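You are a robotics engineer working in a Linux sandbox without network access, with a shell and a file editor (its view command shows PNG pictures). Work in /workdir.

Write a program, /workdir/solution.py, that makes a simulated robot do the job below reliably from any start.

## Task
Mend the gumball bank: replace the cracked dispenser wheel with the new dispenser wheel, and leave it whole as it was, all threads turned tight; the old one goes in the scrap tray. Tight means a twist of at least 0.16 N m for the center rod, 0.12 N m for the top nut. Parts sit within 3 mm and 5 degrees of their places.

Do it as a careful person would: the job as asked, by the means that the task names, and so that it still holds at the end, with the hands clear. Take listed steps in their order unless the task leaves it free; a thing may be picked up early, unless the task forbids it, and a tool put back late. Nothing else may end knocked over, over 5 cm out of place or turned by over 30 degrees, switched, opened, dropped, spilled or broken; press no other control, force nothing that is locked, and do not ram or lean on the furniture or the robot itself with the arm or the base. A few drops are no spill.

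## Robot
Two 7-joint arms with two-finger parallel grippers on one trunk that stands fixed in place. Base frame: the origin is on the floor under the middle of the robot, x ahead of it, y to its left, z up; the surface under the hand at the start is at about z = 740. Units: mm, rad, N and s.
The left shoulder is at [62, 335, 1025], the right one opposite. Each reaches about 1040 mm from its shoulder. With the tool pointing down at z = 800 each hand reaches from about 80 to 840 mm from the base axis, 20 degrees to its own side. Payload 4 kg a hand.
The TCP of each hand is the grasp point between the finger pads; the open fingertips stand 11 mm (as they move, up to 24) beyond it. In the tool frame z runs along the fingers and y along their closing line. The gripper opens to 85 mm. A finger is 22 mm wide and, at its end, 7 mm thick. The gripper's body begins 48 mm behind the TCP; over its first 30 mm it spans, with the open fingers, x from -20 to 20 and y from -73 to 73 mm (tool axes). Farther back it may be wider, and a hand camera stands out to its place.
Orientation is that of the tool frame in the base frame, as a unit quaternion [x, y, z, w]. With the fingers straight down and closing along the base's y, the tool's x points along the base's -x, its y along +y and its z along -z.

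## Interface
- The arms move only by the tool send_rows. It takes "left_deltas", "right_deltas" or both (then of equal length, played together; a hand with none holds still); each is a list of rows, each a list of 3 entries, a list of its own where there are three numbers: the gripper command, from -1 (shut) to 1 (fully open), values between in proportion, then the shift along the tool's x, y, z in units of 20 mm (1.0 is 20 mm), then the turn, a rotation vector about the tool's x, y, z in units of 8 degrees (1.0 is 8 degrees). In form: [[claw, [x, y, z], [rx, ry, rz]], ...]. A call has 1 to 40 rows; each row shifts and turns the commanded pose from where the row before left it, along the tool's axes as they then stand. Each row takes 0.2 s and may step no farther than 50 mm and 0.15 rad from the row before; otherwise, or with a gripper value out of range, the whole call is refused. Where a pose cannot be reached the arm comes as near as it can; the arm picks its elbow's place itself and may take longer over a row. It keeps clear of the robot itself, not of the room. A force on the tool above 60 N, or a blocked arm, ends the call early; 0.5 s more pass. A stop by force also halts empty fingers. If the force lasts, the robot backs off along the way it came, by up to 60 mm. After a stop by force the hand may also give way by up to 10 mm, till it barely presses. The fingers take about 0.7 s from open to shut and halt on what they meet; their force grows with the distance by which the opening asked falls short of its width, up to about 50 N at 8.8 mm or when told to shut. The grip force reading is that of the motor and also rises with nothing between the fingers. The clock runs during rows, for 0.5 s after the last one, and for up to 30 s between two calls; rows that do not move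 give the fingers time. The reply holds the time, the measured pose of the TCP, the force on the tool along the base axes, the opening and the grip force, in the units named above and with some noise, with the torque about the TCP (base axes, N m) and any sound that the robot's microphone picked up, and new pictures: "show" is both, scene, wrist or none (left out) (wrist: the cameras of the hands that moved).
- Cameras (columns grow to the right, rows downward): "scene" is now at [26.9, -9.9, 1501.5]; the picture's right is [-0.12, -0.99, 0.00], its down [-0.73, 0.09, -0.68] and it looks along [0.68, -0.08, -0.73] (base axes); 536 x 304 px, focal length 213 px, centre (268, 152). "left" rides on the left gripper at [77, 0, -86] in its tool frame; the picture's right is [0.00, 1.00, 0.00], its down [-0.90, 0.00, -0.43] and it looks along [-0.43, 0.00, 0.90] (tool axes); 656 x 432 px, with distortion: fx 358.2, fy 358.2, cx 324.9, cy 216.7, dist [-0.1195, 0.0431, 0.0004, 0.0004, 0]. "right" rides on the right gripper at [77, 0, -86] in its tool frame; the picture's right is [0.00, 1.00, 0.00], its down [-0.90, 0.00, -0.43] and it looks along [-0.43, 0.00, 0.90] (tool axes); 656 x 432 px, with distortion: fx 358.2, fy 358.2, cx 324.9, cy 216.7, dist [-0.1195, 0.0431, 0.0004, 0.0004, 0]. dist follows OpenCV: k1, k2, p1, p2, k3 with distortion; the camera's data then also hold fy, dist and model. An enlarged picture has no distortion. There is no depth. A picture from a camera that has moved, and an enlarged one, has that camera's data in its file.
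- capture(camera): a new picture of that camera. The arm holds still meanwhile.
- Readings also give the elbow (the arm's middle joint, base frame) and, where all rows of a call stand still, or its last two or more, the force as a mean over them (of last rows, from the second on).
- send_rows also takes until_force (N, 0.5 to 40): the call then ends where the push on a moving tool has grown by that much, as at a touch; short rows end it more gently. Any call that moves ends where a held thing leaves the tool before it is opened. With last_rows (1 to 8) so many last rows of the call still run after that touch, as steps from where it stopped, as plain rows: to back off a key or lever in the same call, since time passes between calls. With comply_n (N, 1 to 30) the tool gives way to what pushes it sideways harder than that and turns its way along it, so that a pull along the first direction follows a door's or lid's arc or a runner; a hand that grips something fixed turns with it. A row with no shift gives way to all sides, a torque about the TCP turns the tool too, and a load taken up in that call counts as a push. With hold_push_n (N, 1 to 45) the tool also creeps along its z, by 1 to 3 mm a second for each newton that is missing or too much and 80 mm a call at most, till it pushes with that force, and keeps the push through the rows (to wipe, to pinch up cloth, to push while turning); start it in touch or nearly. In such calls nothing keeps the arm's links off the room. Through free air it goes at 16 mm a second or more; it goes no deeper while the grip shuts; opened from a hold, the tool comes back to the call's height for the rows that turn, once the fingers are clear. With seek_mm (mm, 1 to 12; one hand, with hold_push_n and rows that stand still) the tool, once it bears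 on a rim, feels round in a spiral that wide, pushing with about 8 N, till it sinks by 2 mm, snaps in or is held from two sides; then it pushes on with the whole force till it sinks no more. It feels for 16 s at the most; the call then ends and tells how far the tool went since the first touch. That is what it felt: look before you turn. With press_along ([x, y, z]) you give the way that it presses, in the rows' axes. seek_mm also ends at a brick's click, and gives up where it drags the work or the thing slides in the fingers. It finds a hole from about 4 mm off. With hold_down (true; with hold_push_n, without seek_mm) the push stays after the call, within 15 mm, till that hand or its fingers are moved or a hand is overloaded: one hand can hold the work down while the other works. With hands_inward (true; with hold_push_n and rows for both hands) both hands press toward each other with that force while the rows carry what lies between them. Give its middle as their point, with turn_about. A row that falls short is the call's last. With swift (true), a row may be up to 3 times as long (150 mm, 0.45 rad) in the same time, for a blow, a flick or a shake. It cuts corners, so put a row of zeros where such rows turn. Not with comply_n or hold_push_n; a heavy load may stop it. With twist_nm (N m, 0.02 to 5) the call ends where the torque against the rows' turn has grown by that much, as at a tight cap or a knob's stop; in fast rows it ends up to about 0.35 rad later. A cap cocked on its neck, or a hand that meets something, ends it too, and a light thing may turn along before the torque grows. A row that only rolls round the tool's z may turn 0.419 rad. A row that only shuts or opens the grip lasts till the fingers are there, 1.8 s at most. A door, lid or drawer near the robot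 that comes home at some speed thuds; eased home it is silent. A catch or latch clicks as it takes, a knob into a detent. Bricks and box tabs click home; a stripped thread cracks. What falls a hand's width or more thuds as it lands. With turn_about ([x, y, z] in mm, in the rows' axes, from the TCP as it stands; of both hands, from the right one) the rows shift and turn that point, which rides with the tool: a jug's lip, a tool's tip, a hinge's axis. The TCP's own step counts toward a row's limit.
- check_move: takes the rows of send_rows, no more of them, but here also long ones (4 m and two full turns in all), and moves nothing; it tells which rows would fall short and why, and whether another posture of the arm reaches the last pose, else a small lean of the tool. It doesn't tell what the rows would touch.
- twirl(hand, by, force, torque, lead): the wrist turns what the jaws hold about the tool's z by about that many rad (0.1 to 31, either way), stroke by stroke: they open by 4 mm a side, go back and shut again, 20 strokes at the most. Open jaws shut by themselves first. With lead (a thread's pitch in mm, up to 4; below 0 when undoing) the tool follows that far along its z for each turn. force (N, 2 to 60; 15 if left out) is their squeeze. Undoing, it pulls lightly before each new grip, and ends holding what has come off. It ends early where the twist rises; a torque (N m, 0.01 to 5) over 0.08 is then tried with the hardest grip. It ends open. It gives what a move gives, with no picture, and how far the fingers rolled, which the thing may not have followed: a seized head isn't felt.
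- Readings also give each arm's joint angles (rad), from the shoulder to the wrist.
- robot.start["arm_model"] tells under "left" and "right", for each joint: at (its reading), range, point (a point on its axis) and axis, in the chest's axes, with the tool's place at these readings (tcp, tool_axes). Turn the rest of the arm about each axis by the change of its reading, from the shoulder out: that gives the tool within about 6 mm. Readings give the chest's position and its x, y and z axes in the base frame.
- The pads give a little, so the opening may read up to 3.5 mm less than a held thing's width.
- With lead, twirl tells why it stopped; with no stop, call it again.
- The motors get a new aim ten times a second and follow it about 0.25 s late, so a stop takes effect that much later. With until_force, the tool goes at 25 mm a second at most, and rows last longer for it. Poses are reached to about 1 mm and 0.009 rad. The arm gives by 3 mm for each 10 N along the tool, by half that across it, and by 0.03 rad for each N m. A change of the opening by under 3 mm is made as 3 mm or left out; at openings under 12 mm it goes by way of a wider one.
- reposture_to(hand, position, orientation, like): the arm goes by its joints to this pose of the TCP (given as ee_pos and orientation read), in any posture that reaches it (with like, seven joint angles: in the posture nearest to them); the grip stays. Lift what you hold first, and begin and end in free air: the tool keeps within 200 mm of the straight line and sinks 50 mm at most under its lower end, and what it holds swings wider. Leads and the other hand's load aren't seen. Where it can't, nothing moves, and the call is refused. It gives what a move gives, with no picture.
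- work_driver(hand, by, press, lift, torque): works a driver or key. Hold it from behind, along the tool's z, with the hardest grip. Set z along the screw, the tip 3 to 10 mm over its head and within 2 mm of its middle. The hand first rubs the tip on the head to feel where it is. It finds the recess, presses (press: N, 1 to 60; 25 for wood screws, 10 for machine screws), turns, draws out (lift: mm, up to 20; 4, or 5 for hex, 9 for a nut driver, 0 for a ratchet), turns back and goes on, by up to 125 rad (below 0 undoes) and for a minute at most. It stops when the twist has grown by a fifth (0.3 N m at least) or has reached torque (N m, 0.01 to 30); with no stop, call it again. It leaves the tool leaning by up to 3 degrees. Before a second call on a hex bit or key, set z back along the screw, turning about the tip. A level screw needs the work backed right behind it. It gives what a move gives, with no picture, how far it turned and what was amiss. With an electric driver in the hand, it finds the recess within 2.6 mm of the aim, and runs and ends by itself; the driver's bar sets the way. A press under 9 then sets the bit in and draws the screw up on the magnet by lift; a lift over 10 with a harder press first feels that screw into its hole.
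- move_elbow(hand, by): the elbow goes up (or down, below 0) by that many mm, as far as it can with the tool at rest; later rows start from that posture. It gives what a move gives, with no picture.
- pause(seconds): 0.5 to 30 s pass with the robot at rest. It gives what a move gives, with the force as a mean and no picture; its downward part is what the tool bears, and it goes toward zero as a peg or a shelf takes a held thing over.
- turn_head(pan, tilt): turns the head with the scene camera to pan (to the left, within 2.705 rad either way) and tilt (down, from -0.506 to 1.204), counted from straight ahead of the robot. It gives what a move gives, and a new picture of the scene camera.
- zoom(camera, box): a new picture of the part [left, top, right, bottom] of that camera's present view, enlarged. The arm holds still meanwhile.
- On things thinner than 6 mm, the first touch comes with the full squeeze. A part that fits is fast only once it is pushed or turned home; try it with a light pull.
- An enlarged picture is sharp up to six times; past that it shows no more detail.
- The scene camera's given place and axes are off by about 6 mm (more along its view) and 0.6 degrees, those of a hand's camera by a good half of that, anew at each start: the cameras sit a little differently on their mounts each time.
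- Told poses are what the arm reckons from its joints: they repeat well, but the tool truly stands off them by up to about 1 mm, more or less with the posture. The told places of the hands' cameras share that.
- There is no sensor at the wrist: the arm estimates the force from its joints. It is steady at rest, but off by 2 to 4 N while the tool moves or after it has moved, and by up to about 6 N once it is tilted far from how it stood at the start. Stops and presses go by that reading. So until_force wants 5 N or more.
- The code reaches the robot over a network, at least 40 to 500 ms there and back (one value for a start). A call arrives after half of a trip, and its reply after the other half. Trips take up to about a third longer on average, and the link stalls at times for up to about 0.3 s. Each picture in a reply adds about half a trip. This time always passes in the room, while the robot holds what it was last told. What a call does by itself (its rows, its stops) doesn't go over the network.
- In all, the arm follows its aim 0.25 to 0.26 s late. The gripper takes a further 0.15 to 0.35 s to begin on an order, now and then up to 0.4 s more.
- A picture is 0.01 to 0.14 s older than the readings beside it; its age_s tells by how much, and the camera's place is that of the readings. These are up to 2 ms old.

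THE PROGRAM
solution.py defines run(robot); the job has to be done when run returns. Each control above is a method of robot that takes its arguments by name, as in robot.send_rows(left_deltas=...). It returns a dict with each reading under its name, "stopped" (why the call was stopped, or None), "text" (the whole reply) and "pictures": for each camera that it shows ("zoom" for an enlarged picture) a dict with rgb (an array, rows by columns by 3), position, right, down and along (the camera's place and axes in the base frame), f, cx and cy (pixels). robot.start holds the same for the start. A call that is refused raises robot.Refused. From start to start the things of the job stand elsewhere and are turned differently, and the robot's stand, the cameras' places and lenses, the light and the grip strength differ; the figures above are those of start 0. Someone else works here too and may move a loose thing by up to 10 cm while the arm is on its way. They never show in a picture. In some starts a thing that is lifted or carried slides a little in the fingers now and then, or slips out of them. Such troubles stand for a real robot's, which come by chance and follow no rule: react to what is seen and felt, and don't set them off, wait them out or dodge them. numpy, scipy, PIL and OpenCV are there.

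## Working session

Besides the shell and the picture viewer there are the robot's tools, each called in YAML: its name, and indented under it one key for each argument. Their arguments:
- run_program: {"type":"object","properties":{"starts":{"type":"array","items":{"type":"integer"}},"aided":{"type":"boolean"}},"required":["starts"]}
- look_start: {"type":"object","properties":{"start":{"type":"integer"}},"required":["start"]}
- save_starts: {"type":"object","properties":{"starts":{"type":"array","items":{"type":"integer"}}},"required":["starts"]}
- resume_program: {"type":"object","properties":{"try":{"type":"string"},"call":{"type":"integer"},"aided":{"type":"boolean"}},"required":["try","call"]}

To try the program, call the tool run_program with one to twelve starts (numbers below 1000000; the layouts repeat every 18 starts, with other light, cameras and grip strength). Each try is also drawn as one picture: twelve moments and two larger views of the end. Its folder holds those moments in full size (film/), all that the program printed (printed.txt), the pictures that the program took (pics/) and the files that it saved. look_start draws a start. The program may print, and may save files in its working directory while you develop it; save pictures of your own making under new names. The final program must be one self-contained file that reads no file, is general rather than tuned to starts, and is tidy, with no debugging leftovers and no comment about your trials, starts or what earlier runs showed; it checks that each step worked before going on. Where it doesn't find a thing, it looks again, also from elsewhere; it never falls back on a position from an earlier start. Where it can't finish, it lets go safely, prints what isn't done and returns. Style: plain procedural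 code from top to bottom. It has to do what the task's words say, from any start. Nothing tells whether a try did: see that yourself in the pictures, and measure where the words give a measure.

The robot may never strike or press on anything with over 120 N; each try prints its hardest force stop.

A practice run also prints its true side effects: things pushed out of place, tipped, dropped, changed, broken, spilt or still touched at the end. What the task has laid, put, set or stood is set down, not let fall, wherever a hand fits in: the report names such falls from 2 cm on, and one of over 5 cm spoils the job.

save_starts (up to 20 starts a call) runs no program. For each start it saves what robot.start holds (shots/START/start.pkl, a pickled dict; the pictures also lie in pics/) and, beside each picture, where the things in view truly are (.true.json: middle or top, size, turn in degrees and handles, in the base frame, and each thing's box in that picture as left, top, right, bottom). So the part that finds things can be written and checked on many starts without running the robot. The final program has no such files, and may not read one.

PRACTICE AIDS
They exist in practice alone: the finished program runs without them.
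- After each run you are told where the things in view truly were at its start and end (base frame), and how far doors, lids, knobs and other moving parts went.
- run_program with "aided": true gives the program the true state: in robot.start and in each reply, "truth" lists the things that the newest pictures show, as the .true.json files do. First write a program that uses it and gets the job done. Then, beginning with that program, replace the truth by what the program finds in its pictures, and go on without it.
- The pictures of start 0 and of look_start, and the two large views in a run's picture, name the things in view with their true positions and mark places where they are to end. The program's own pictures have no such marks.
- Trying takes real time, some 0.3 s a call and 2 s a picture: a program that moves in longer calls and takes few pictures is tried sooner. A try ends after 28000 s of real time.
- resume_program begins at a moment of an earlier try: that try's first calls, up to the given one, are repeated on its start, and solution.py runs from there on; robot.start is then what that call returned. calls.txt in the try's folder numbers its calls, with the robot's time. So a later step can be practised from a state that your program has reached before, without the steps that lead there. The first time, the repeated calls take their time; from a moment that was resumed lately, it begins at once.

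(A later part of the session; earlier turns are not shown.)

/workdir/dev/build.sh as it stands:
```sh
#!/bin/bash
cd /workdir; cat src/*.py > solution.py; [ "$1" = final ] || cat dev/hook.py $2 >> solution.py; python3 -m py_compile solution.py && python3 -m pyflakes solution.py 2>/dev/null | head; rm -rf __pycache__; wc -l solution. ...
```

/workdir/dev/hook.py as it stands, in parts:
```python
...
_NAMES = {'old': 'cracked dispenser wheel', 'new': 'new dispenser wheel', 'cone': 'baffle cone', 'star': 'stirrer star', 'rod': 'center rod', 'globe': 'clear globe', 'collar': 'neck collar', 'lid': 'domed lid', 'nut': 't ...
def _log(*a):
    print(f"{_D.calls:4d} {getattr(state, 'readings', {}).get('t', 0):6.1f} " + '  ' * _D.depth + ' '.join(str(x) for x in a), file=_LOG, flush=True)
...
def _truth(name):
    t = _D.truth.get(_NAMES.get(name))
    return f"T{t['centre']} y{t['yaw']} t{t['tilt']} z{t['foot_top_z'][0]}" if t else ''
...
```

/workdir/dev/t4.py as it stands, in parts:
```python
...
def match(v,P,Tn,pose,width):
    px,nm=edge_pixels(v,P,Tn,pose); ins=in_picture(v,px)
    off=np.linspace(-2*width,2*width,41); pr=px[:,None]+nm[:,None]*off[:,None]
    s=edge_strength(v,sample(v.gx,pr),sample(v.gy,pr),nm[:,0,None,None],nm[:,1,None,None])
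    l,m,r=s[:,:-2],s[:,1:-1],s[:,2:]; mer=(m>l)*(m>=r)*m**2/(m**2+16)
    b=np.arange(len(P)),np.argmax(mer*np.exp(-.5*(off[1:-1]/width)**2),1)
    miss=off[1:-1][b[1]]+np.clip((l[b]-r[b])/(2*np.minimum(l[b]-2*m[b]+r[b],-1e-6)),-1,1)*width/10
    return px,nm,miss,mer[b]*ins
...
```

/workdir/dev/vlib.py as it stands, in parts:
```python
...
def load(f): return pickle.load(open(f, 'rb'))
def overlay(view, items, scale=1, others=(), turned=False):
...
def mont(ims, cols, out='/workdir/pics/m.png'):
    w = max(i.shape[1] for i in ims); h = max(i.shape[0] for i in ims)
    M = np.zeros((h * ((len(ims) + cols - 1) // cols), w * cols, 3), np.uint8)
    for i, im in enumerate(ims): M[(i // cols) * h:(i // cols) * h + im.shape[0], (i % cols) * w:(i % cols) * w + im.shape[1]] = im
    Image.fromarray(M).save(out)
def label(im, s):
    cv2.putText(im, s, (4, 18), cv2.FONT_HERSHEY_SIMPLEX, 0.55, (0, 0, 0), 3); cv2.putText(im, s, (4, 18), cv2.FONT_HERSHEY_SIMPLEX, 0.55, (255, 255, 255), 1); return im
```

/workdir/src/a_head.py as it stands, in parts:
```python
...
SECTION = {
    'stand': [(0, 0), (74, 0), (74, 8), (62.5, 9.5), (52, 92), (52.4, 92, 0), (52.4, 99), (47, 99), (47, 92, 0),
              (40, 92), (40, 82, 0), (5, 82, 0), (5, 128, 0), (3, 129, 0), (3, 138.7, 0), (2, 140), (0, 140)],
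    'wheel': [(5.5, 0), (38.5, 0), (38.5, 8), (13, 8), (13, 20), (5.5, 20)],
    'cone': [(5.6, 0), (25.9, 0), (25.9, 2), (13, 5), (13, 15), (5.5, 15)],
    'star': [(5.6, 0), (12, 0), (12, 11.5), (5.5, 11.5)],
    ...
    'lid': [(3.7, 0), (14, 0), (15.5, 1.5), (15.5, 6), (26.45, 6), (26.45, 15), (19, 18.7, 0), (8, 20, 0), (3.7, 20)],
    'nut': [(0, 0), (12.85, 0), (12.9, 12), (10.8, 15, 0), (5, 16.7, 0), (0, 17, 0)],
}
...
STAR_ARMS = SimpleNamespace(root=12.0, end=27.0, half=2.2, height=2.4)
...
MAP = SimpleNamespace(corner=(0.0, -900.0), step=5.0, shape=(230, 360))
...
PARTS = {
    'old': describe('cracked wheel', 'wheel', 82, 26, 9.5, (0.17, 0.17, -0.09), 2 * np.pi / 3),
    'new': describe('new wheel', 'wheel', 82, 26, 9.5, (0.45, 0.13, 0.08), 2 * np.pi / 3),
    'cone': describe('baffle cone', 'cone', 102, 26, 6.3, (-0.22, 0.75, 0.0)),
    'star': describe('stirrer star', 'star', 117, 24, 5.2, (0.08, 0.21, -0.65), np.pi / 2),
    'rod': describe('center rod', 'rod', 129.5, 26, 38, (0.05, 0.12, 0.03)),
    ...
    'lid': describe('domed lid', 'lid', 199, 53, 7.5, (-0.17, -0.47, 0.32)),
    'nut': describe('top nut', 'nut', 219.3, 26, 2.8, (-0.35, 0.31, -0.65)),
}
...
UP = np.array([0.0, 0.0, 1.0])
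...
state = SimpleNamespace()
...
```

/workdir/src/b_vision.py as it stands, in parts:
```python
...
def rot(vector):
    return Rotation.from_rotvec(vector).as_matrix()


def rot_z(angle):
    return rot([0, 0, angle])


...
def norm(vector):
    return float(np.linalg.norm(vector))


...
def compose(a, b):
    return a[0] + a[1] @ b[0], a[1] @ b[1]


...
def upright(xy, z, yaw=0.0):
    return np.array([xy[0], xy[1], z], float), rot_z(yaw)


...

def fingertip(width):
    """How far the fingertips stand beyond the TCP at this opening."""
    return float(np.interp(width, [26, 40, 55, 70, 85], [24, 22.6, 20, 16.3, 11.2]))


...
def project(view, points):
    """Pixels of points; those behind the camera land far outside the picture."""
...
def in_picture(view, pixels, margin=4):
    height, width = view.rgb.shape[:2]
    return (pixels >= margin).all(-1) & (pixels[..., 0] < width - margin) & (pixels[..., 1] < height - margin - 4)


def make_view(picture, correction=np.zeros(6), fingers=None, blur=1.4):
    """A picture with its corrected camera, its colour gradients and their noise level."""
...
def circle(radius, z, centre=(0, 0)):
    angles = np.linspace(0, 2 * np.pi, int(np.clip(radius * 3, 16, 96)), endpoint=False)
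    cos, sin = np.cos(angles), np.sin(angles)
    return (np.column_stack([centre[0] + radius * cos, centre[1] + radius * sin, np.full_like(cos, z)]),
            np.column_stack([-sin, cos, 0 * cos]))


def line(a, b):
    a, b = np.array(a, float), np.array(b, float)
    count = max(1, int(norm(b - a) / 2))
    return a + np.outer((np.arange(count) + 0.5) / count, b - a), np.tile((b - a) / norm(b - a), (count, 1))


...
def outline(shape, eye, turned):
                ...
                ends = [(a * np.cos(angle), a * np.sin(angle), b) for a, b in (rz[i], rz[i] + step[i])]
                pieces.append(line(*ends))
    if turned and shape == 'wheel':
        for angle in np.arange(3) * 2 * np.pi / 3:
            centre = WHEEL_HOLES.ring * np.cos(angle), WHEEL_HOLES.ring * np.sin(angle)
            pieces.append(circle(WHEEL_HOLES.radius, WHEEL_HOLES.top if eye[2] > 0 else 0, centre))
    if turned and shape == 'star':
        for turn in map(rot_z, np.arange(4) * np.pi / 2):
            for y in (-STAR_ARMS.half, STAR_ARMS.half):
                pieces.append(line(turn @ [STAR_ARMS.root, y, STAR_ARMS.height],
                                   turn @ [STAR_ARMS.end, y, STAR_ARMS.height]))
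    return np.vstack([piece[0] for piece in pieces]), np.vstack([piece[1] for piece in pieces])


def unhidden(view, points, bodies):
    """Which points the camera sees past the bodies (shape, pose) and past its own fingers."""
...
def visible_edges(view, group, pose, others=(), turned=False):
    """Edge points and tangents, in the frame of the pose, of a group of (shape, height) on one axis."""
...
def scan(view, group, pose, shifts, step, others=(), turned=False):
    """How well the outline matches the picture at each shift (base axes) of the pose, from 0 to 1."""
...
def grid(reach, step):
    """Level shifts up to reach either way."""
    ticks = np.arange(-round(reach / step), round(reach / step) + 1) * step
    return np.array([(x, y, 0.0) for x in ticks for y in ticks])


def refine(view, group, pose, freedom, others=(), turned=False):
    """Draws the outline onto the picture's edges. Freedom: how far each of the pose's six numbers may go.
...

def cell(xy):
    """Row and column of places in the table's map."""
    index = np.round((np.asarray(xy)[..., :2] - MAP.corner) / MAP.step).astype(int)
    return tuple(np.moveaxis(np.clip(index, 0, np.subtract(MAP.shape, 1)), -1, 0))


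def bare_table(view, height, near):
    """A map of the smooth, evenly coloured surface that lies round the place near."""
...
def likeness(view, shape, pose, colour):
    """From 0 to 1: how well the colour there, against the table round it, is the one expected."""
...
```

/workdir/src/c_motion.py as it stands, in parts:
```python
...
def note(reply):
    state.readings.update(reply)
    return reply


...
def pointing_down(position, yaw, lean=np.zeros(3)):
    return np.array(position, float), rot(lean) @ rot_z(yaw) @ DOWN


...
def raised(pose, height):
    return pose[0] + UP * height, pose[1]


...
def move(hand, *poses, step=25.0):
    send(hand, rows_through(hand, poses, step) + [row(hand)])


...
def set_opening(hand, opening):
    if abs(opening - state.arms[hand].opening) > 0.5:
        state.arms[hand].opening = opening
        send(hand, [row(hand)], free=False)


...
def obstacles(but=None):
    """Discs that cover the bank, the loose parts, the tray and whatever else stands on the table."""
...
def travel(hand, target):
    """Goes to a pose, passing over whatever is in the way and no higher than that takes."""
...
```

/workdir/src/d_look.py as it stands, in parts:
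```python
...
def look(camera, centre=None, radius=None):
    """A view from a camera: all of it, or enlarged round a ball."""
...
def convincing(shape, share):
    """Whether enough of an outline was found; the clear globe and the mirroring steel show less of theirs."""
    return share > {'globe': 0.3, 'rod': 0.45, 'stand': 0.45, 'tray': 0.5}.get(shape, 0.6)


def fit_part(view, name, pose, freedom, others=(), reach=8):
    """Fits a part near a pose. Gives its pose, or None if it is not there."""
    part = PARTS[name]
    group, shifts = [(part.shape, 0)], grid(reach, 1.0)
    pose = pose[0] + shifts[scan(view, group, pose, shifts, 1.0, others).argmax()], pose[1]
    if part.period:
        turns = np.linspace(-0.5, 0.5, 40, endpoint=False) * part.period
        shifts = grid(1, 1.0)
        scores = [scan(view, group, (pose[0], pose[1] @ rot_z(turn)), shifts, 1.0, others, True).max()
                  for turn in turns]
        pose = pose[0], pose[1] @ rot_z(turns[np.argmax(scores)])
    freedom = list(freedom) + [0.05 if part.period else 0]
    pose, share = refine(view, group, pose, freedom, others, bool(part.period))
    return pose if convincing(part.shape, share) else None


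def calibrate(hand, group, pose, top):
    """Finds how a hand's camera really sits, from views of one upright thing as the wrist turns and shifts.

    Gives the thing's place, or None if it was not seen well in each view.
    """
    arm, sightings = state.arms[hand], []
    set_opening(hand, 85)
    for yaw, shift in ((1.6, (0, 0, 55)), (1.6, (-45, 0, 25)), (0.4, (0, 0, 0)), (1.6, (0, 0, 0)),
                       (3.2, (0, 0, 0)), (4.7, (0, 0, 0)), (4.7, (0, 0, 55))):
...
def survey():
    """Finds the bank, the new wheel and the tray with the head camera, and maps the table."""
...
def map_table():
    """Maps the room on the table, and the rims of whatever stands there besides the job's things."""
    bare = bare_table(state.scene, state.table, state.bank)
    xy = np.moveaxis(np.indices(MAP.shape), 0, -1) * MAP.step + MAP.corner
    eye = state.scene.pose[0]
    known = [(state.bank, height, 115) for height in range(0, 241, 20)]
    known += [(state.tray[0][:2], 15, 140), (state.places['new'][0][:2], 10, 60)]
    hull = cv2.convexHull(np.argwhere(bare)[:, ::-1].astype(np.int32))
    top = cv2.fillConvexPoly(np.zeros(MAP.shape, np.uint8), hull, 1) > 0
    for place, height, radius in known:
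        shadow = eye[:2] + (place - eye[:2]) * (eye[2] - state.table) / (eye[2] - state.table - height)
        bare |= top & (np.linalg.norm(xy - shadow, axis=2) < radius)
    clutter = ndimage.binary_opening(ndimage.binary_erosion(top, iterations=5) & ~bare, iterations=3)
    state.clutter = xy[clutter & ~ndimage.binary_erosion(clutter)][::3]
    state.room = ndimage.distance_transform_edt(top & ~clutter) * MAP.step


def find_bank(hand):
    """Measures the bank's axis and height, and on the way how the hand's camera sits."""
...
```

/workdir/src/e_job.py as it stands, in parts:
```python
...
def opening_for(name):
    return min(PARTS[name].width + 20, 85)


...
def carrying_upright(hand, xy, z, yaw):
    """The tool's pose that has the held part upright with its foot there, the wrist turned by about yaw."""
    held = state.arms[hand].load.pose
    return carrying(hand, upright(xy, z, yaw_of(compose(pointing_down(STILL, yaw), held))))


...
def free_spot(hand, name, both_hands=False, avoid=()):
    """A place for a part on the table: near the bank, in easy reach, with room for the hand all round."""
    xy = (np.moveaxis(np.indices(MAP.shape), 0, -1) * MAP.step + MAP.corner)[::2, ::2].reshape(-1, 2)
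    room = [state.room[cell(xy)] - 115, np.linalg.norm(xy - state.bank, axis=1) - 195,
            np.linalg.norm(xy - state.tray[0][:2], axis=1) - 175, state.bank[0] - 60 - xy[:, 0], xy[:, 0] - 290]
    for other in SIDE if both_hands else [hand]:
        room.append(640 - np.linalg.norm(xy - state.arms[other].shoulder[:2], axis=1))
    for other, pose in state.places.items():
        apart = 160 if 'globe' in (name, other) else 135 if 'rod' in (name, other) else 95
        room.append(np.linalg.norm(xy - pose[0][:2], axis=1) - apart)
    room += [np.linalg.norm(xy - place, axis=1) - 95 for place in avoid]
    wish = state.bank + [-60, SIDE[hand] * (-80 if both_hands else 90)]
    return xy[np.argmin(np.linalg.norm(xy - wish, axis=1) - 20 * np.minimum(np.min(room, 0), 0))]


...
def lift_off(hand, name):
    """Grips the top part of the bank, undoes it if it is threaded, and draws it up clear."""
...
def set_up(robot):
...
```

```bash
cd /workdir && sed -i "s/'nut', 219.3, 26/'nut', 219, 26/" src/a_head.py && cat > dev/x_drop.py <<'EOF'

# ======== development scenario: drop every part and record views ========
def _pic(v): return dict(rgb=v.rgb, told=v.told, pose=v.pose, fingers=v.fingers, fx=v.fx, fy=v.fy, cx=v.cx, cy=v.cy, dist=v.dist)
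def _snapshot():
    d = {k: v for k, v in state.__dict__.items() if k not in ('robot', 'readings', 'arms', 'scene')}
    return pickle.loads(pickle.dumps(d))
def _scenario(robot):
    set_up(robot); survey(); hand = 'right'; find_bank(hand)
    rng = np.random.default_rng(int(abs(robot.start['left_ee_pos'][0]) * 1000 + abs(robot.start['right_ee_pos'][1]) * 10))
    out = []
    try:
        for name in reversed(list(state.stack)):
            lift_off(hand, name)
            spot = free_spot(hand, name); arm = state.arms[hand]
            lean = np.radians(rng.choice([0, 40, 60, 75] if name != 'globe' else [0, 0, 10, 40]))
            h = rng.uniform(120, 210) if name != 'globe' else rng.uniform(60, 200)
            yaw = -np.pi / 2
            travel(hand, carrying_upright(hand, spot, state.table + h, yaw))
            foot = compose(arm.aim, arm.load.pose)[0]; R = rot([lean, 0, 0])
            move(hand, (foot + R @ (arm.aim[0] - foot), R @ arm.aim[1]))
            arm.load = None; set_opening(hand, 85); note(state.robot.pause(seconds=3))
            state.places[name] = upright(spot, state.table)
            move(hand, raised(arm.aim, 30))
            travel(hand, pointing_down([*spot, state.table + 260], yaw))
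            set_opening(hand, opening_for(name))
            _D.truth.pop(_NAMES[name], None)
            wide = look(hand); t = _D.truth.get(_NAMES[name])
            if t is None: look('scene'); t = _D.truth.get(_NAMES[name])
            _log('DROP', name, 'lean', round(np.degrees(lean)), 'h', round(h), spot, _truth(name))
            rec = dict(name=name, wide=_pic(wide), truth=t, state=_snapshot(), spot=spot); out.append(rec)
            if t is None or t['centre'][2] < 700: continue
            c = np.array(t['centre'], float); state.places[name] = upright(c, state.table)
            size = np.hypot(PARTS[name].radius, PARTS[name].height / 2)
            if norm(c[:2] - arm.shoulder[:2]) > 760 or c[0] < 250: continue
            if norm(c[:2] - spot) > 90: travel(hand, pointing_down([*(c[:2] + [20, 30]), state.table + 260], yaw))
            rec['far'] = _pic(look(hand, c + [4, -5, 0], size + 25))
            if norm(c[:2] - state.bank) < 140: continue
            travel(hand, pointing_down([c[0], c[1], t['foot_top_z'][1] + 55], yaw))
            rec['near'] = _pic(look(hand, c, size + 15)); rec['truth2'] = _D.truth.get(_NAMES[name])
    finally:
        pickle.dump(out, open('drops.pkl', 'wb'))
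_run = _scenario
EOF
dev/build.sh dev dev/x_drop.py
```

```text
1443 solution.py
```

run_program:
  starts: [12,13,14,15,16,17,18,19]
  aided: true

```text
start 12: the program ran to its end; ended at 529 s after 234 calls; force stops 0; side effects: gb wheel old was dropped, not set down; picture: runs/015_start12/film.png
truly, at the start (base frame, mm): new dispenser wheel middle [490.0, -190.0, 750.0], turned 87.0 degrees; baffle cone middle [575.0, -50.0, 849.0], turned -90.0 degrees; stirrer star middle [575.0, -50.0, 863.0], turned -90.0 degrees; clear globe middle [575.0, -50.0, 884.0], turned -90.0 degrees; neck collar middle [575.0, -50.0, 937.0], turned -90.0 degrees; domed lid middle [575.0, -50.0, 949.0], turned -90.0 degrees; center rod middle [575.0, -50.0, 918.0], turned -90.0 degrees; top nut middle [575.0, -50.0, 967.0], turned -90.0 degrees; cracked dispenser wheel middle [575.0, -50.0, 832.0], turned -90.0 degrees; scrap top [565.0, 189.0, 744.0], turned -102.0 degrees; scrap tray middle [565.0, 189.0, 755.0], turned -102.0 degrees; gumball bank stand middle [574.0, -50.0, 810.0], turned -90.0 degrees
truly, at the end (base frame, mm): new dispenser wheel middle [490.0, -189.0, 750.0], turned 87.0 degrees; baffle cone middle [426.0, 34.0, 747.0], turned -56.0 degrees; stirrer star middle [300.0, -171.0, 746.0], turned -44.0 degrees; clear globe middle [410.0, -406.0, 791.0], turned -90.0 degrees; neck collar middle [526.0, -156.0, 753.0], turned 84.0 degrees; domed lid middle [393.0, -142.0, 750.0], turned -90.0 degrees; center rod middle [403.0, -40.0, 753.0], turned -2.0 degrees; top nut middle [294.0, -39.0, 753.0], turned 80.0 degrees; cracked dispenser wheel middle [341.0, 76.0, 750.0], turned -90.0 degrees; scrap top [565.0, 189.0,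 744.0], turned -102.0 degrees; scrap tray middle [565.0, 189.0, 755.0], turned -102.0 degrees; gumball bank stand middle [574.0, -50.0, 810.0], turned -90.0 degrees

start 13: the program ran to its end; ended at 598 s after 236 calls; force stops 0; side effects: gb wheel old was dropped, not set down; picture: runs/015_start13/film.png
truly, at the start (base frame, mm): new dispenser wheel middle [674.0, -294.0, 750.0], turned -7.0 degrees; baffle cone middle [575.0, -50.0, 849.0], turned -90.0 degrees; stirrer star middle [575.0, -50.0, 863.0], turned -90.0 degrees; clear globe middle [575.0, -50.0, 884.0], turned -90.0 degrees; neck collar middle [575.0, -50.0, 937.0], turned -90.0 degrees; domed lid middle [575.0, -50.0, 949.0], turned -90.0 degrees; center rod middle [575.0, -50.0, 918.0], turned -90.0 degrees; top nut middle [575.0, -50.0, 967.0], turned -90.0 degrees; cracked dispenser wheel middle [575.0, -50.0, 832.0], turned -90.0 degrees; scrap top [704.0, 318.0, 744.0], turned -114.0 degrees; gumball bank stand middle [574.0, -50.0, 810.0], turned -90.0 degrees
truly, at the end (base frame, mm): new dispenser wheel middle [674.0, -294.0, 750.0], turned -7.0 degrees; baffle cone middle [449.0, -358.0, 747.0], turned -84.0 degrees; stirrer star middle [510.0, -270.0, 746.0], turned -45.0 degrees; clear globe middle [319.0, -224.0, 791.0], turned -90.0 degrees; neck collar middle [389.0, -44.0, 748.0], turned 91.0 degrees; domed lid middle [481.0, -175.0, 750.0], turned -88.0 degrees; center rod middle [323.0, -285.0, 753.0], turned -51.0 degrees; top nut middle [573.0, -433.0, 753.0], turned 54.0 degrees; cracked dispenser wheel middle [411.0, 75.0, 750.0], turned -96.0 degrees; scrap top [704.0, 318.0, 744.0], turned -114.0 degrees; gumball bank stand middle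 [575.0, -50.0, 810.0], turned -90.0 degrees; scrap tray middle [704.0, 318.0, 755.0], turned -114.0 degrees

start 14: the program ran to its end; ended at 498 s after 220 calls; force stops 0; side effects: gb rod on the floor; picture: runs/015_start14/film.png
truly, at the start (base frame, mm): new dispenser wheel middle [428.0, -93.0, 750.0], turned 87.0 degrees; baffle cone middle [625.0, 0.0, 849.0], turned -90.0 degrees; stirrer star middle [625.0, 0.0, 863.0], turned -90.0 degrees; clear globe middle [625.0, 0.0, 884.0], turned -90.0 degrees; neck collar middle [625.0, 0.0, 937.0], turned -90.0 degrees; domed lid middle [625.0, 0.0, 949.0], turned -90.0 degrees; center rod middle [625.0, 0.0, 918.0], turned -90.0 degrees; top nut middle [625.0, 0.0, 967.0], turned -90.0 degrees; cracked dispenser wheel middle [625.0, 0.0, 832.0], turned -90.0 degrees; scrap top [546.0, 240.0, 744.0], turned -72.0 degrees; scrap tray middle [546.0, 240.0, 755.0], turned -72.0 degrees
truly, at the end (base frame, mm): new dispenser wheel middle [428.0, -93.0, 750.0], turned 87.0 degrees; baffle cone middle [577.0, -263.0, 748.0], turned 87.0 degrees; stirrer star middle [542.0, -268.0, 746.0], turned 42.0 degrees; clear globe middle [430.0, 79.0, 791.0], turned -89.0 degrees; neck collar middle [510.0, -110.0, 751.0], turned -94.0 degrees; domed lid middle [509.0, -60.0, 750.0], turned 90.0 degrees; center rod middle [74.0, -486.0, 13.0], turned -26.0 degrees; top nut middle [511.0, -277.0, 753.0], turned -21.0 degrees; cracked dispenser wheel middle [592.0, -188.0, 752.0], turned -91.0 degrees; scrap top [546.0, 240.0, 744.0], turned -72.0 degrees; gumball bank stand middle [625.0, 0.0, 810.0], turned -90.0 degrees; gumball bank leaflet middle [922.0, -287.0, 873.0], turned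 -91.0 degrees
 ~~~~^^^^^^^^^^^^^^^^^^^^^^^^^^^^^^^^^^^^^^^^^^^
  File "solution.py", line 542, in move
    send(hand, rows_through(hand, poses, step) + [row(hand)])
    ~~~~^^^^^^^^^^^^^^^^^^^^^^^^^^^^^^^^^^^^^^^^^^^^^^^^^^^^^
  File "solution.py", line 535, in send
    raise Trouble(f'the {PARTS[state.dropped].label} slipped out of the fingers')
<run_path>.Trouble: the cracked wheel slipped out of the fingers

start 15: the program ran to its end; ended at 534 s after 240 calls; force stops 0; side effects: gb wheel old was dropped, not set down; picture: runs/015_start15/film.png
truly, at the start (base frame, mm): new dispenser wheel middle [532.0, -303.0, 750.0], turned 113.0 degrees; baffle cone middle [575.0, -100.0, 849.0], turned -90.0 degrees; stirrer star middle [575.0, -100.0, 863.0], turned -90.0 degrees; clear globe middle [575.0, -100.0, 884.0], turned -90.0 degrees; neck collar middle [575.0, -100.0, 937.0], turned -90.0 degrees; domed lid middle [575.0, -100.0, 949.0], turned -90.0 degrees; center rod middle [575.0, -100.0, 918.0], turned -90.0 degrees; top nut middle [575.0, -100.0, 967.0], turned -90.0 degrees; cracked dispenser wheel middle [575.0, -100.0, 832.0], turned -90.0 degrees; scrap top [551.0, 178.0, 744.0], turned -111.0 degrees; gumball bank stand middle [574.0, -100.0, 810.0], turned -90.0 degrees
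truly, at the end (base frame, mm): new dispenser wheel middle [532.0, -303.0, 750.0], turned 113.0 degrees; baffle cone middle [319.0, -50.0, 747.0], turned -111.0 degrees; stirrer star middle [388.0, -121.0, 746.0], turned 83.0 degrees; clear globe middle [400.0, -389.0, 791.0], turned -90.0 degrees; neck collar middle [378.0, 29.0, 748.0], turned 91.0 degrees; domed lid middle [440.0, -234.0, 750.0], turned -89.0 degrees; center rod middle [320.0, -222.0, 753.0], turned 4.0 degrees; top nut middle [447.0, -181.0, 748.0], turned -5.0 degrees; cracked dispenser wheel middle [510.0, -480.0, 750.0], turned -90.0 degrees; scrap top [551.0, 178.0, 744.0], turned -111.0 degrees; gumball bank leaflet middle [780.0, -556.0, 873.0], turned -92.0 degrees; gumball bank stand middle [575.0, -100.0, 810.0], turned -90.0 degrees

start 16: the program ran to its end; ended at 489 s after 188 calls; force stops 0; side effects: none; picture: runs/015_start16/film.png
truly, at the start (base frame, mm): new dispenser wheel middle [646.0, -223.0, 750.0], turned 34.0 degrees; baffle cone middle [575.0, -50.0, 849.0], turned -90.0 degrees; stirrer star middle [575.0, -50.0, 863.0], turned -90.0 degrees; clear globe middle [575.0, -50.0, 884.0], turned -90.0 degrees; neck collar middle [575.0, -50.0, 937.0], turned -90.0 degrees; domed lid middle [575.0, -50.0, 949.0], turned -90.0 degrees; center rod middle [575.0, -50.0, 918.0], turned -90.0 degrees; top nut middle [575.0, -50.0, 967.0], turned -90.0 degrees; cracked dispenser wheel middle [575.0, -50.0, 832.0], turned -90.0 degrees; scrap top [598.0, 222.0, 744.0], turned -124.0 degrees; gumball bank stand middle [574.0, -50.0, 810.0], turned -90.0 degrees; scrap tray middle [598.0, 222.0, 755.0], turned -124.0 degrees
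truly, at the end (base frame, mm): new dispenser wheel middle [646.0, -223.0, 750.0], turned 34.0 degrees; baffle cone middle [575.0, -50.0, 849.0], turned -90.0 degrees; stirrer star middle [543.0, -207.0, 746.0], turned -97.0 degrees; clear globe middle [410.0, 69.0, 791.0], turned -90.0 degrees; neck collar middle [381.0, -102.0, 748.0], turned -93.0 degrees; domed lid middle [422.0, -186.0, 767.0], turned 180.0 degrees; center rod middle [280.0, -446.0, 753.0], turned -167.0 degrees; top nut middle [434.0, -269.0, 753.0], turned -39.0 degrees; cracked dispenser wheel middle [575.0, -50.0, 832.0], turned -90.0 degrees; scrap top [598.0, 222.0, 744.0], turned -124.0 degrees; gumball bank stand middle [575.0, -50.0, 810.0], turned -90.0 degrees; gumball bank leaflet middle [859.0, -270.0, 873.0], turned -90.0 degrees
  ~~~~^^^^^^^^^^^^^^^^^^^^^^^^^^^^^^^^^^^^^^^^^^^
  File "solution.py", line 542, in move
    send(hand, rows_through(hand, poses, step) + [row(hand)])
    ~~~~^^^^^^^^^^^^^^^^^^^^^^^^^^^^^^^^^^^^^^^^^^^^^^^^^^^^^
  File "solution.py", line 535, in send
    raise Trouble(f'the {PARTS[state.dropped].label} slipped out of the fingers')
<run_path>.Trouble: the stirrer star slipped out of the fingers

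start 17: the program ran to its end; ended at 512 s after 221 calls; force stops 0; side effects: gb wheel old was dropped, not set down; picture: runs/015_start17/film.png
truly, at the start (base frame, mm): new dispenser wheel middle [577.0, -185.0, 750.0], turned -14.0 degrees; baffle cone middle [625.0, 0.0, 849.0], turned -90.0 degrees; stirrer star middle [625.0, 0.0, 863.0], turned -90.0 degrees; clear globe middle [625.0, 0.0, 884.0], turned -90.0 degrees; neck collar middle [625.0, 0.0, 937.0], turned -90.0 degrees; domed lid middle [625.0, 0.0, 949.0], turned -90.0 degrees; center rod middle [625.0, 0.0, 918.0], turned -90.0 degrees; top nut middle [625.0, 0.0, 967.0], turned -90.0 degrees; cracked dispenser wheel middle [625.0, 0.0, 832.0], turned -90.0 degrees; scrap top [727.0, 231.0, 744.0], turned -115.0 degrees
truly, at the end (base frame, mm):

start 18: the program ran to its end; ended at 593 s after 230 calls; force stops 0; side effects: gb globe is still touched; gb wheel old was dropped, not set down; picture: runs/015_start18/film.png
truly, at the start (base frame, mm): new dispenser wheel middle [608.0, -255.0, 750.0], turned -27.0 degrees; baffle cone middle [625.0, -100.0, 849.0], turned -90.0 degrees; stirrer star middle [625.0, -100.0, 863.0], turned -90.0 degrees; clear globe middle [625.0, -100.0, 884.0], turned -90.0 degrees; neck collar middle [625.0, -100.0, 937.0], turned -90.0 degrees; domed lid middle [625.0, -100.0, 949.0], turned -90.0 degrees; center rod middle [625.0, -100.0, 918.0], turned -90.0 degrees; top nut middle [625.0, -100.0, 967.0], turned -90.0 degrees; cracked dispenser wheel middle [625.0, -100.0, 832.0], turned -90.0 degrees; scrap top [745.0, 245.0, 744.0], turned -84.0 degrees; gumball bank stand middle [624.0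, -100.0, 810.0], turned -90.0 degrees
truly, at the end (base frame, mm): new dispenser wheel middle [608.0, -255.0, 750.0], turned -27.0 degrees; baffle cone middle [417.0, -221.0, 747.0], turned -92.0 degrees; stirrer star middle [506.0, -280.0, 746.0], turned -42.0 degrees; clear globe middle [192.0, -211.0, 774.0], turned -15.0 degrees; neck collar middle [519.0, -184.0, 760.0], turned 83.0 degrees; domed lid middle [498.0, -161.0, 750.0], turned -89.0 degrees; center rod middle [454.0, -505.0, 753.0], turned 174.0 degrees; top nut middle [444.0, -457.0, 748.0], turned 3.0 degrees; cracked dispenser wheel middle [429.0, -103.0, 750.0], turned -90.0 degrees; scrap top [745.0, 245.0, 744.0], turned -84.0 degrees; gumball bank stand middle [625.0, -100.0, 810.0], turned -90.0 degrees

start 19: the program ran to its end; ended at 506 s after 235 calls; force stops 0; side effects: gb wheel old was dropped, not set down; picture: runs/015_start19/film.png
truly, at the start (base frame, mm): new dispenser wheel middle [586.0, -240.0, 750.0], turned -37.0 degrees; baffle cone middle [575.0, 0.0, 849.0], turned -90.0 degrees; stirrer star middle [575.0, 0.0, 863.0], turned -90.0 degrees; clear globe middle [575.0, 0.0, 884.0], turned -90.0 degrees; neck collar middle [575.0, 0.0, 937.0], turned -90.0 degrees; domed lid middle [575.0, 0.0, 949.0], turned -90.0 degrees; center rod middle [575.0, 0.0, 918.0], turned -90.0 degrees; top nut middle [575.0, 0.0, 967.0], turned -90.0 degrees; cracked dispenser wheel middle [575.0, 0.0, 832.0], turned -90.0 degrees; scrap top [539.0, 226.0, 744.0], turned -119.0 degrees; scrap tray middle [539.0, 226.0, 755.0], turned -119.0 degrees; gumball bank stand middle [574.0, 0.0, 810.0], turned -90.0 degrees
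truly, at the end (base frame, mm): new dispenser wheel middle [586.0, -240.0, 750.0], turned -37.0 degrees; baffle cone middle [401.0, 115.0, 747.0], turned -91.0 degrees; stirrer star middle [390.0, 22.0, 746.0], turned 125.0 degrees; clear globe middle [341.0, -170.0, 791.0], turned -90.0 degrees; neck collar middle [546.0, -154.0, 748.0], turned -147.0 degrees; domed lid middle [451.0, -51.0, 750.0], turned 92.0 degrees; center rod middle [289.0, -67.0, 753.0], turned -170.0 degrees; top nut middle [465.0, -275.0, 748.0], turned 35.0 degrees; cracked dispenser wheel middle [314.0, 103.0, 750.0], turned -96.0 degrees; scrap top [539.0, 226.0, 744.0], turned -119.0 degrees; scrap tray middle [539.0, 226.0, 755.0], turned -119.0 degrees; gumball bank stand middle [575.0, 0.0, 810.0], turned -90.0 degrees
```

```bash
cd /workdir; grep -h -E "DROP|left the tool" runs/015_start*/log.txt | sed -E "s/(right|left) joints allow a turn[^|]*\|//" | cut -c13-140 | sort -k2,2 -s | awk '{printf "%s\n", $0}' | sed -E 's/\.0//g; s/^ *DROP //'; python3 - <<'EOF'
import pickle
d = pickle.load(open('runs/015_start12/drops.pkl','rb'))
print(d[4]['truth'])
EOF
```

```text
collar lean 60 h 156 [ 510. -290.] T[526, -156, 753] y84 t168 z738
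collar lean 40 h 129 [ 390. -140.] T[389, -44, 748] y91 t180 z740
collar lean 75 h 162 [ 510. -160.] T[510, -110, 751] y-94 t11 z737
collar lean 60 h 155 [ 380. -110.] T[378, 29, 748] y91 t180 z740
collar lean 75 h 150 [ 380. -100.] T[381, -102, 748] y-93 t0 z740
collar lean 60 h 182 [ 490. -150.] 
collar lean 40 h 126 [ 510. -260.] T[519, -184, 760] y83 t152 z734
collar lean 0 h 185 [ 450. -150.] T[546, -154, 748] y-147 t180 z740
cone lean 75 h 205 [400. 100.] T[426, 34, 747] y-56 t0 z740
cone lean 40 h 131 [ 450. -350.] T[449, -358, 747] y-84 t0 z740
cone lean 40 h 181 [ 570. -180.] T[577, -263, 748] y87 t179 z740
cone lean 0 h 185 [320. -50.] T[319, -50, 747] y-111 t0 z740
cone lean 0 h 182 [ 390. -190.] 
cone lean 40 h 144 [ 420. -220.] T[417, -221, 747] y-92 t0 z740
cone lean 40 h 182 [400. 120.] T[401, 115, 747] y-91 t0 z740
globe lean 0 h 70 [ 390. -320.] T[385, -324, 791] y-90 t0 z740
globe lean 40 h 130 [ 320. -190.] T[319, -224, 791] y-90 t0 z740
globe lean 0 h 148 [430.  80.] T[430, 79, 791] y-89 t0 z740
globe lean 0 h 139 [ 400. -390.] T[400, -389, 791] y-90 t0 z740
globe lean 40 h 126 [410.  60.] T[410, 69, 791] y-90 t0 z740
globe lean 0 h 76 [480. 130.] 
globe lean 0 h 122 [ 390. -280.] T[191, -212, 775] y-19 t150 z703
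globe lean 0 h 90 [ 340. -170.] T[341, -170, 791] y-90 t0 z740
lid lean 0 h 194 [ 400. -140.] T[393, -142, 750] y-90 t0 z740
lid lean 75 h 178 [ 480. -220.] T[481, -175, 750] y-88 t0 z740
lid lean 60 h 175 [ 510. -160.] T[509, -60, 750] y90 t180 z740
lid lean 40 h 154 [ 440. -280.] T[440, -234, 750] y-89 t0 z740
lid lean 75 h 172 [ 420. -170.] T[422, -186, 767] y180 t90 z739
lid lean 60 h 156 [ 490. -150.] T[499, -47, 750] y60 t180 z740
lid lean 40 h 180 [ 500. -250.] T[498, -161, 750] y-89 t0 z740
lid lean 60 h 174 [ 450. -150.] T[450, -51, 750] y91 t180 z740
nut lean 40 h 125 [ 400. -140.] T[294, -39, 753] y80 t85 z735
nut lean 75 h 122 [ 480. -220.] T[573, -433, 753] y54 t85 z735
nut lean 75 h 197 [ 510. -160.] T[511, -277, 753] y-21 t85 z735
nut lean 40 h 164 [ 450. -250.] T[447, -181, 748] y-5 t180 z740
nut lean 60 h 182 [ 450. -200.] T[434, -269, 753] y-39 t85 z735
nut lean 40 h 173 [ 490. -150.] T[370, 5, 753] y151 t85 z735
nut lean 75 h 154 [ 500. -250.] T[444, -457, 748] y3 t180 z740
nut lean 75 h 210 [ 450. -150.] T[465, -275, 748] y35 t0 z740
old lean 75 h 153 [340.  80.] T[341, 76, 750] y-90 t0 z740
old lean 75 h 173 [410.  60.] T[411, 75, 750] y-96 t0 z740
old lean 75 h 166 [ 510. -510.] T[510, -480, 750] y-90 t0 z740
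old lean 40 h 170 [ 360. -330.] 
old lean 75 h 178 [430. -90.] T[429, -103, 750] y-90 t0 z740
old lean 75 h 198 [310.  80.] T[314, 103, 750] y-96 t0 z740
rod lean 75 h 184 [400.  50.] T[403, -40, 753] y-2 t90 z736
rod lean 75 h 155 [ 510. -310.] T[323, -285, 753] y-51 t90 z738
rod lean 60 h 205 [ 380. -230.] T[74, -486, 13] y-26 t90 z-3
rod lean 60 h 173 [ 330. -110.] T[320, -222, 753] y4 t90 z736
rod lean 40 h 210 [ 300. -250.] T[280, -446, 753] y-167 t90 z737
rod lean 0 h 188 [ 490. -290.] 
rod lean 40 h 203 [ 470. -310.] T[454, -505, 753] y174 t90 z738
rod lean 75 h 130 [390.  70.] T[289, -67, 753] y-170 t90 z735
CALL send_rows {} [584.9, -220.4, 927.5] [1, -1.6, -1.7] [0.17, 0.36, -04] 17.1 heard: thud|stopped in row 12 (right hand): 
CALL send_rows {} [530.5, -241.6, 902.9] [0.4, 0.3, -0.9] [-0.1, 08, -0.11] 15.6 heard: thud|stopped in row 11 (right hand): t
star lean 0 h 182 [ 300. -170.] T[300, -171, 746] y-44 t0 z740
star lean 40 h 208 [ 510. -270.] T[510, -270, 746] y-45 t0 z740
star lean 75 h 146 [ 560. -190.] T[553, -267, 746] y40 t180 z740
star lean 75 h 137 [ 380. -100.] T[388, -121, 746] y83 t180 z740
star lean 40 h 158 [410. -90.] 
star lean 0 h 148 [ 510. -280.] T[506, -280, 746] y-42 t0 z740
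star lean 60 h 150 [380.  40.] T[390, 22, 746] y125 t180 z740
{'name': 'center rod', 'centre': [403.0, -40.0, 753.0], 'size': [26.0, 26.0, 98.0], 'yaw': -2.0, 'tilt': 90, 'foot_top_z': [736.0, 770.0]}
```

```bash
cd /workdir && python3 - <<'EOF'
exec(open('dev/vlib.py').read())
ims=[]
for s in (12,13,14,15,16,17,18,19):
    for r in load(f'runs/015_start{s}/drops.pkl'):
        if 'far' in r and r['truth']['tilt']>3:
            ims.append(label(cv2.resize(r['far']['rgb'],None,fx=.36,fy=.36,interpolation=cv2.INTER_AREA), f"{s} {r['name']} t{r['truth']['tilt']}"))
mont(ims,6); print(len(ims))
EOF
```

```text
27
```

View /workdir/pics/m.png

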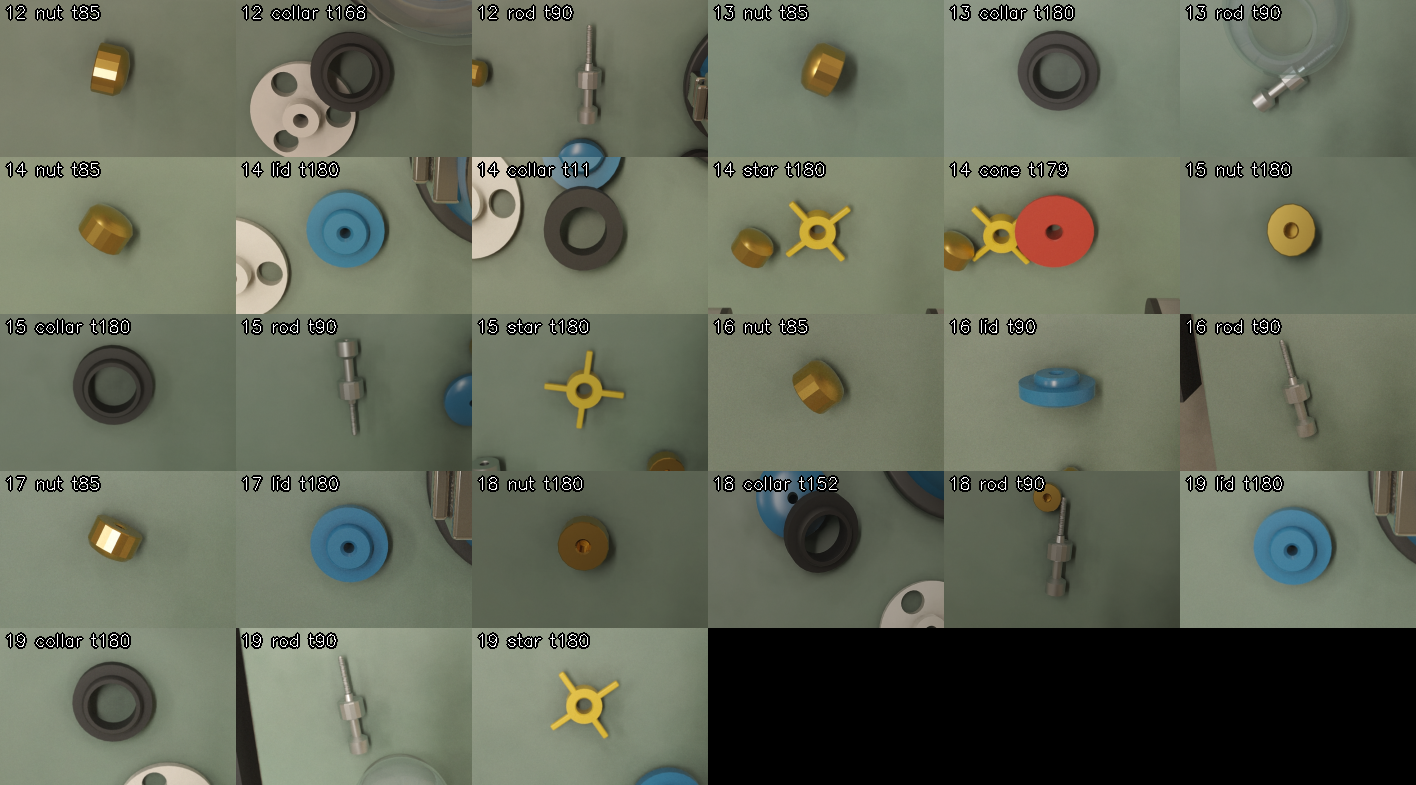

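```bash
cd /workdir && python3 - <<'EOF'
def sub(path, old, new):
    s = open(path).read()
    assert s.count(old) == 1, (path, old[:50], s.count(old))
    open(path, 'w').write(s.replace(old, new))
sub('src/a_head.py', "'nut': [(0, 0), (12.85, 0),", "'nut': [(0, 8), (4, 8, 0), (4, 0), (12.85, 0),")
sub('src/b_vision.py', '''            for y in (-STAR_ARMS.half, STAR_ARMS.half):
                pieces.append(line(turn @ [STAR_ARMS.root, y, STAR_ARMS.height],
                                   turn @ [STAR_ARMS.end, y, STAR_ARMS.height]))
''', '''            for y in (-STAR_ARMS.half, STAR_ARMS.half):
                z = STAR_ARMS.height if eye[2] > 0 else 0
                pieces.append(line(turn @ [STAR_ARMS.root, y, z], turn @ [STAR_ARMS.end, y, z]))
''')
sub('src/b_vision.py', '''def fingertip(width):''', '''def tilt_of(pose):
    return float(np.arccos(np.clip(pose[1][2, 2], -1, 1)))


def fingertip(width):''')
sub('src/b_vision.py', '''def cell(xy):''', '''def map_places():
    """The place of each cell of the table's map."""
    return np.moveaxis(np.indices(MAP.shape), 0, -1) * MAP.step + MAP.corner


def cell(xy):''')
sub('src/b_vision.py', '''    xy = np.moveaxis(np.indices(MAP.shape), 0, -1) * MAP.step + MAP.corner
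    pixels = project(view, np.dstack''', '''    xy = map_places()
    pixels = project(view, np.dstack''')
sub('src/d_look.py', '''    xy = np.moveaxis(np.indices(MAP.shape), 0, -1) * MAP.step + MAP.corner
''', '''    xy = map_places()
''')
sub('src/e_job.py', "(np.moveaxis(np.indices(MAP.shape), 0, -1) * MAP.step + MAP.corner)[::2", "map_places()[::2")
s = open('src/d_look.py').read()
a = s.index('def fit_part('); b = s.index('def calibrate(')
s = s[:a] + '''def match_part(view, name, pose, freedom, others=(), reach=8):
    """Fits a part near a pose. Gives its pose and the share of its outline that was found."""
    part = PARTS[name]
    group, shifts = [(part.shape, 0)], grid(reach, 1.0)
    pose = pose[0] + shifts[scan(view, group, pose, shifts, 1.0, others).argmax()], pose[1]
    if part.period:
        turns = np.linspace(-0.5, 0.5, 40, endpoint=False) * part.period
        shifts = grid(1, 1.0)
        scores = [scan(view, group, (pose[0], pose[1] @ rot_z(turn)), shifts, 1.0, others, True).max()
                  for turn in turns]
        pose = pose[0], pose[1] @ rot_z(turns[np.argmax(scores)])
    return refine(view, group, pose, [*freedom, 0.05 if part.period else 0], others, bool(part.period))


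def fit_part(view, name, pose, freedom, others=(), reach=8):
    """A part's pose as seen near the one expected, or None if it is not there."""
    pose, share = match_part(view, name, pose, freedom, others, reach)
    return pose if convincing(PARTS[name].shape, share) else None


def middle(name, pose):
    return pose[0] + pose[1][:, 2] * PARTS[name].height / 2


def overhang(name, tilt):
    """How far a tilted part reaches below the middle of its foot."""
    part = PARTS[name]
    corners = SECTION[part.shape] + [(part.radius, 0)] * (name == 'star')
    return max(corner[0] * np.sin(tilt) - corner[1] * np.cos(tilt) for corner in corners)


def resting_poses(name, eye, mark):
    """Ways in which a part may lie on the table with its middle on the ray from the eye through the mark."""
    poses = []
    for tilt, count in ((0, 1), (0.3, 6), (np.pi / 2, 36), (np.pi - 0.3, 6), (np.pi, 1)):
        for bearing in np.arange(count) * 2 * np.pi / count:
            pose = UP * (state.table + overhang(name, tilt)), rot_z(bearing) @ rot([0, tilt, 0])
            centre = middle(name, pose)
            poses.append((pose[0] - centre + eye + (mark - eye) * (eye[2] - centre[2]) / (eye[2] - mark[2]), pose[1]))
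    return poses


def recognise(view, name, mark):
    """How a part lies that shows near a mark, or None: the pose that accounts for the most edges."""
    part = PARTS[name]
    group, shifts = [(part.shape, 0)], grid(15 + part.height / 8, 1.5)
    others = [(PARTS[other].shape, pose) for other, pose in state.places.items() if other not in (name, 'globe')]
    rough = []
    for pose in resting_poses(name, view.pose[0], mark):
        scores = scan(view, group, pose, shifts, 1.5)
        rough.append((scores.max(), round(tilt_of(pose) / 1.5), (pose[0] + shifts[scores.argmax()], pose[1])))
    rough.sort(key=lambda match: -match[0])
    best, most = None, 0
    for kind in range(3):
        for _, _, pose in [match for match in rough if match[1] == kind][:3]:
            for reach in (2, 0):
                pose, share = match_part(view, name, pose, [3, 3, 3, 0.1, 0.1], others, reach)
            evidence = (share - 0.5) * len(visible_edges(view, group, pose, others, True)[0])
            sunk = state.table + overhang(name, tilt_of(pose)) - pose[0][2]
            if evidence > most and -12 < sunk < 5 and likeness(view, part.shape, pose, part.colour) > 0.1:
                best, most = pose, evidence
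    return best


def strays(view, name, near):
    """Marks on the table at which a view shows something besides the things known, nearest first."""
    xy, eye = map_places(), view.pose[0]
    points = np.dstack([xy, np.full(MAP.shape, state.table)])
    odd = ~bare_table(view, state.table, near) & in_picture(view, project(view, points), 8) & (state.room > 0)
    odd[odd] = unhidden(view, points[odd], [])
    known = np.zeros(MAP.shape, np.uint8)
    for x, y, radius, bottom, top in obstacles(name):
        for z in np.linspace(max(bottom, state.table), min(top, eye[2] - 60), 12):
            gain = (eye[2] - state.table) / (eye[2] - z)
            centre = (eye[:2] + ((x, y) - eye[:2]) * gain - MAP.corner) / MAP.step
            cv2.circle(known, (round(centre[1]), round(centre[0])), round((radius + 5) * gain / MAP.step), 1, -1)
    labels, count = ndimage.label(ndimage.binary_opening(odd & (known == 0), np.ones((2, 2))))
    marks = [points[labels == index].mean(0) for index in range(1, count + 1) if (labels == index).sum() > 11]
    return sorted(marks, key=lambda mark: norm(mark[:2] - near))


''' + s[b:]
open('src/d_look.py', 'w').write(s)
EOF
cat > dev/t10.py <<'EOF'
exec(open('/workdir/dev/vlib.py').read())
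import time
def mk(p, blur):
    pic = dict(rgb=p['rgb'], position=p['pose'][0], right=p['pose'][1][:,0], down=p['pose'][1][:,1], along=p['pose'][1][:,2], f=p['fx'], fy=p['fy'], cx=p['cx'], cy=p['cy'], dist=p['dist'])
    return make_view(pic, np.zeros(6), p['fingers'], blur)
def records():
    for s in (12,13,14,15,16,17,18,19):
        for r in load(f'/workdir/runs/015_start{s}/drops.pkl'):
            state.__dict__.update(r['state']); yield s, r
if __name__ == '__main__':
  key = sys.argv[1]; ims = []
  for s, r in records():
    if key not in r: continue
    t, name = r['truth'], r['name']; v = mk(r[key], 1.4); c = np.array(t['centre'])
    t0 = time.time(); p = recognise(v, name, c + [5, -6, 0]); dt = time.time() - t0
    ok = p is not None and abs(np.degrees(tilt_of(p)) - t['tilt']) < 8 and norm(middle(name, p) - c) < 4
    if not ok:
        print(s, name, 't', t['tilt'], '->', None if p is None else (round(np.degrees(tilt_of(p))), np.round(middle(name, p) - c, 1)), f'{dt:.1f}s')
        im = overlay(v, [([(PARTS[name].shape, 0)], p)] if p else [], turned=True); ims.append(label(cv2.resize(im, None, fx=.5, fy=.5, interpolation=cv2.INTER_AREA), f'{s} {name}'))
    else: print('ok', name, t['tilt'], round(np.degrees(tilt_of(p))), np.round(middle(name, p) - c, 1), end='; ')
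  if ims: mont(ims, 4, f'/workdir/pics/{key}.png')
EOF
(python3 dev/t10.py far > /tmp/far.txt 2>&1 &  python3 dev/t10.py near > /tmp/near.txt 2>&1; wait); cat /tmp/far.txt; echo; echo; sed -E 's/ok [^;]*; //g' /tmp/near.txt
```

```text
ok nut 85 86 [-0.8 -0.2 -1.3]; ok lid 0 1 [ 0.3  0.5 -0.7]; ok collar 168 168 [-0.7 -0.  -1.2]; ok globe 0 0 [0.1 1.3 2.6]; 12 rod t 90 -> None 1.2s
ok star 0 1 [-0.3  0.2 -1.3]; ok cone 0 0 [-0.4 -0.3  0.7]; ok old 0 0 [-0.7 -0.4 -0.8]; ok nut 85 85 [ 0.5  0.3 -2.3]; ok lid 0 1 [0.  1.2 0.8]; ok collar 180 180 [-0.3  0.6  0.3]; 13 globe t 0 -> (0, array([-0.1,  2.1,  3.4])) 1.2s
13 rod t 90 -> (163, array([-14.5,   3.4,  36.1])) 1.2s
ok star 0 1 [0.3 0.8 0.7]; ok cone 0 0 [0.8 0.8 1.7]; ok old 0 0 [-0.3  0.9  0.8]; ok nut 85 85 [-0.3 -0.1 -1.8]; ok lid 180 179 [-1.   0.3  0.8]; ok collar 11 11 [-0.4  0.3  0.6]; ok globe 0 1 [-0.9  0.7  3.6]; ok star 180 177 [-0.6 -1.2 -1.2]; ok cone 179 179 [-0.4  0.2  0.5]; ok nut 180 179 [ 0.5 -1.8 -3. ]; ok lid 0 1 [ 0.5 -1.9 -0.5]; ok collar 180 180 [ 1.1 -1.6 -0.9]; ok globe 0 0 [-0.2 -0.5  3.2]; 15 rod t 90 -> None 1.1s
ok star 180 177 [ 1.2 -2.5 -2.5]; ok cone 0 0 [ 0.8 -1.5  0.7]; ok old 0 1 [ 0.4 -2.1 -0.3]; ok nut 85 85 [ 1.6 -0.9 -2.6]; ok lid 90 90 [0.7 0.4 0. ]; ok collar 0 0 [ 1.   0.2 -0.3]; ok globe 0 0 [0.9 0.7 2.6]; ok rod 90 90 [1.2 1.3 1.1]; ok nut 85 85 [ 0.2  0.7 -0.8]; ok lid 180 179 [-0.1  0.1 -0.2]; ok nut 180 179 [0.9 0.8 0.2]; ok lid 0 1 [ 1.4  1.4 -0.1]; ok collar 152 152 [ 1.7  0.7 -0.7]; ok rod 90 90 [3.  0.2 0.8]; ok star 0 0 [ 1.4  0.7 -1.2]; ok cone 0 0 [1.8 1.4 0.8]; ok old 0 0 [ 1.3  1.  -0.1]; ok nut 0 2 [-0.   0.2  1.9]; ok lid 180 179 [ 0.5 -0.3  0.9]; ok collar 180 180 [-0.1 -0.8 -0.2]; ok globe 0 0 [-0.1  1.2  3.7]; ok rod 90 90 [-0.3 -1.1  0.7]; ok star 180 178 [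 0.  -1.1 -1.5]; ok cone 0 0 [-0.2 -0.8  1.6]; ok old 0 0 [-0.5 -0.5  0.7]; 

12 globe t 0 -> None 1.2s
13 rod t 90 -> None 1.3s
```

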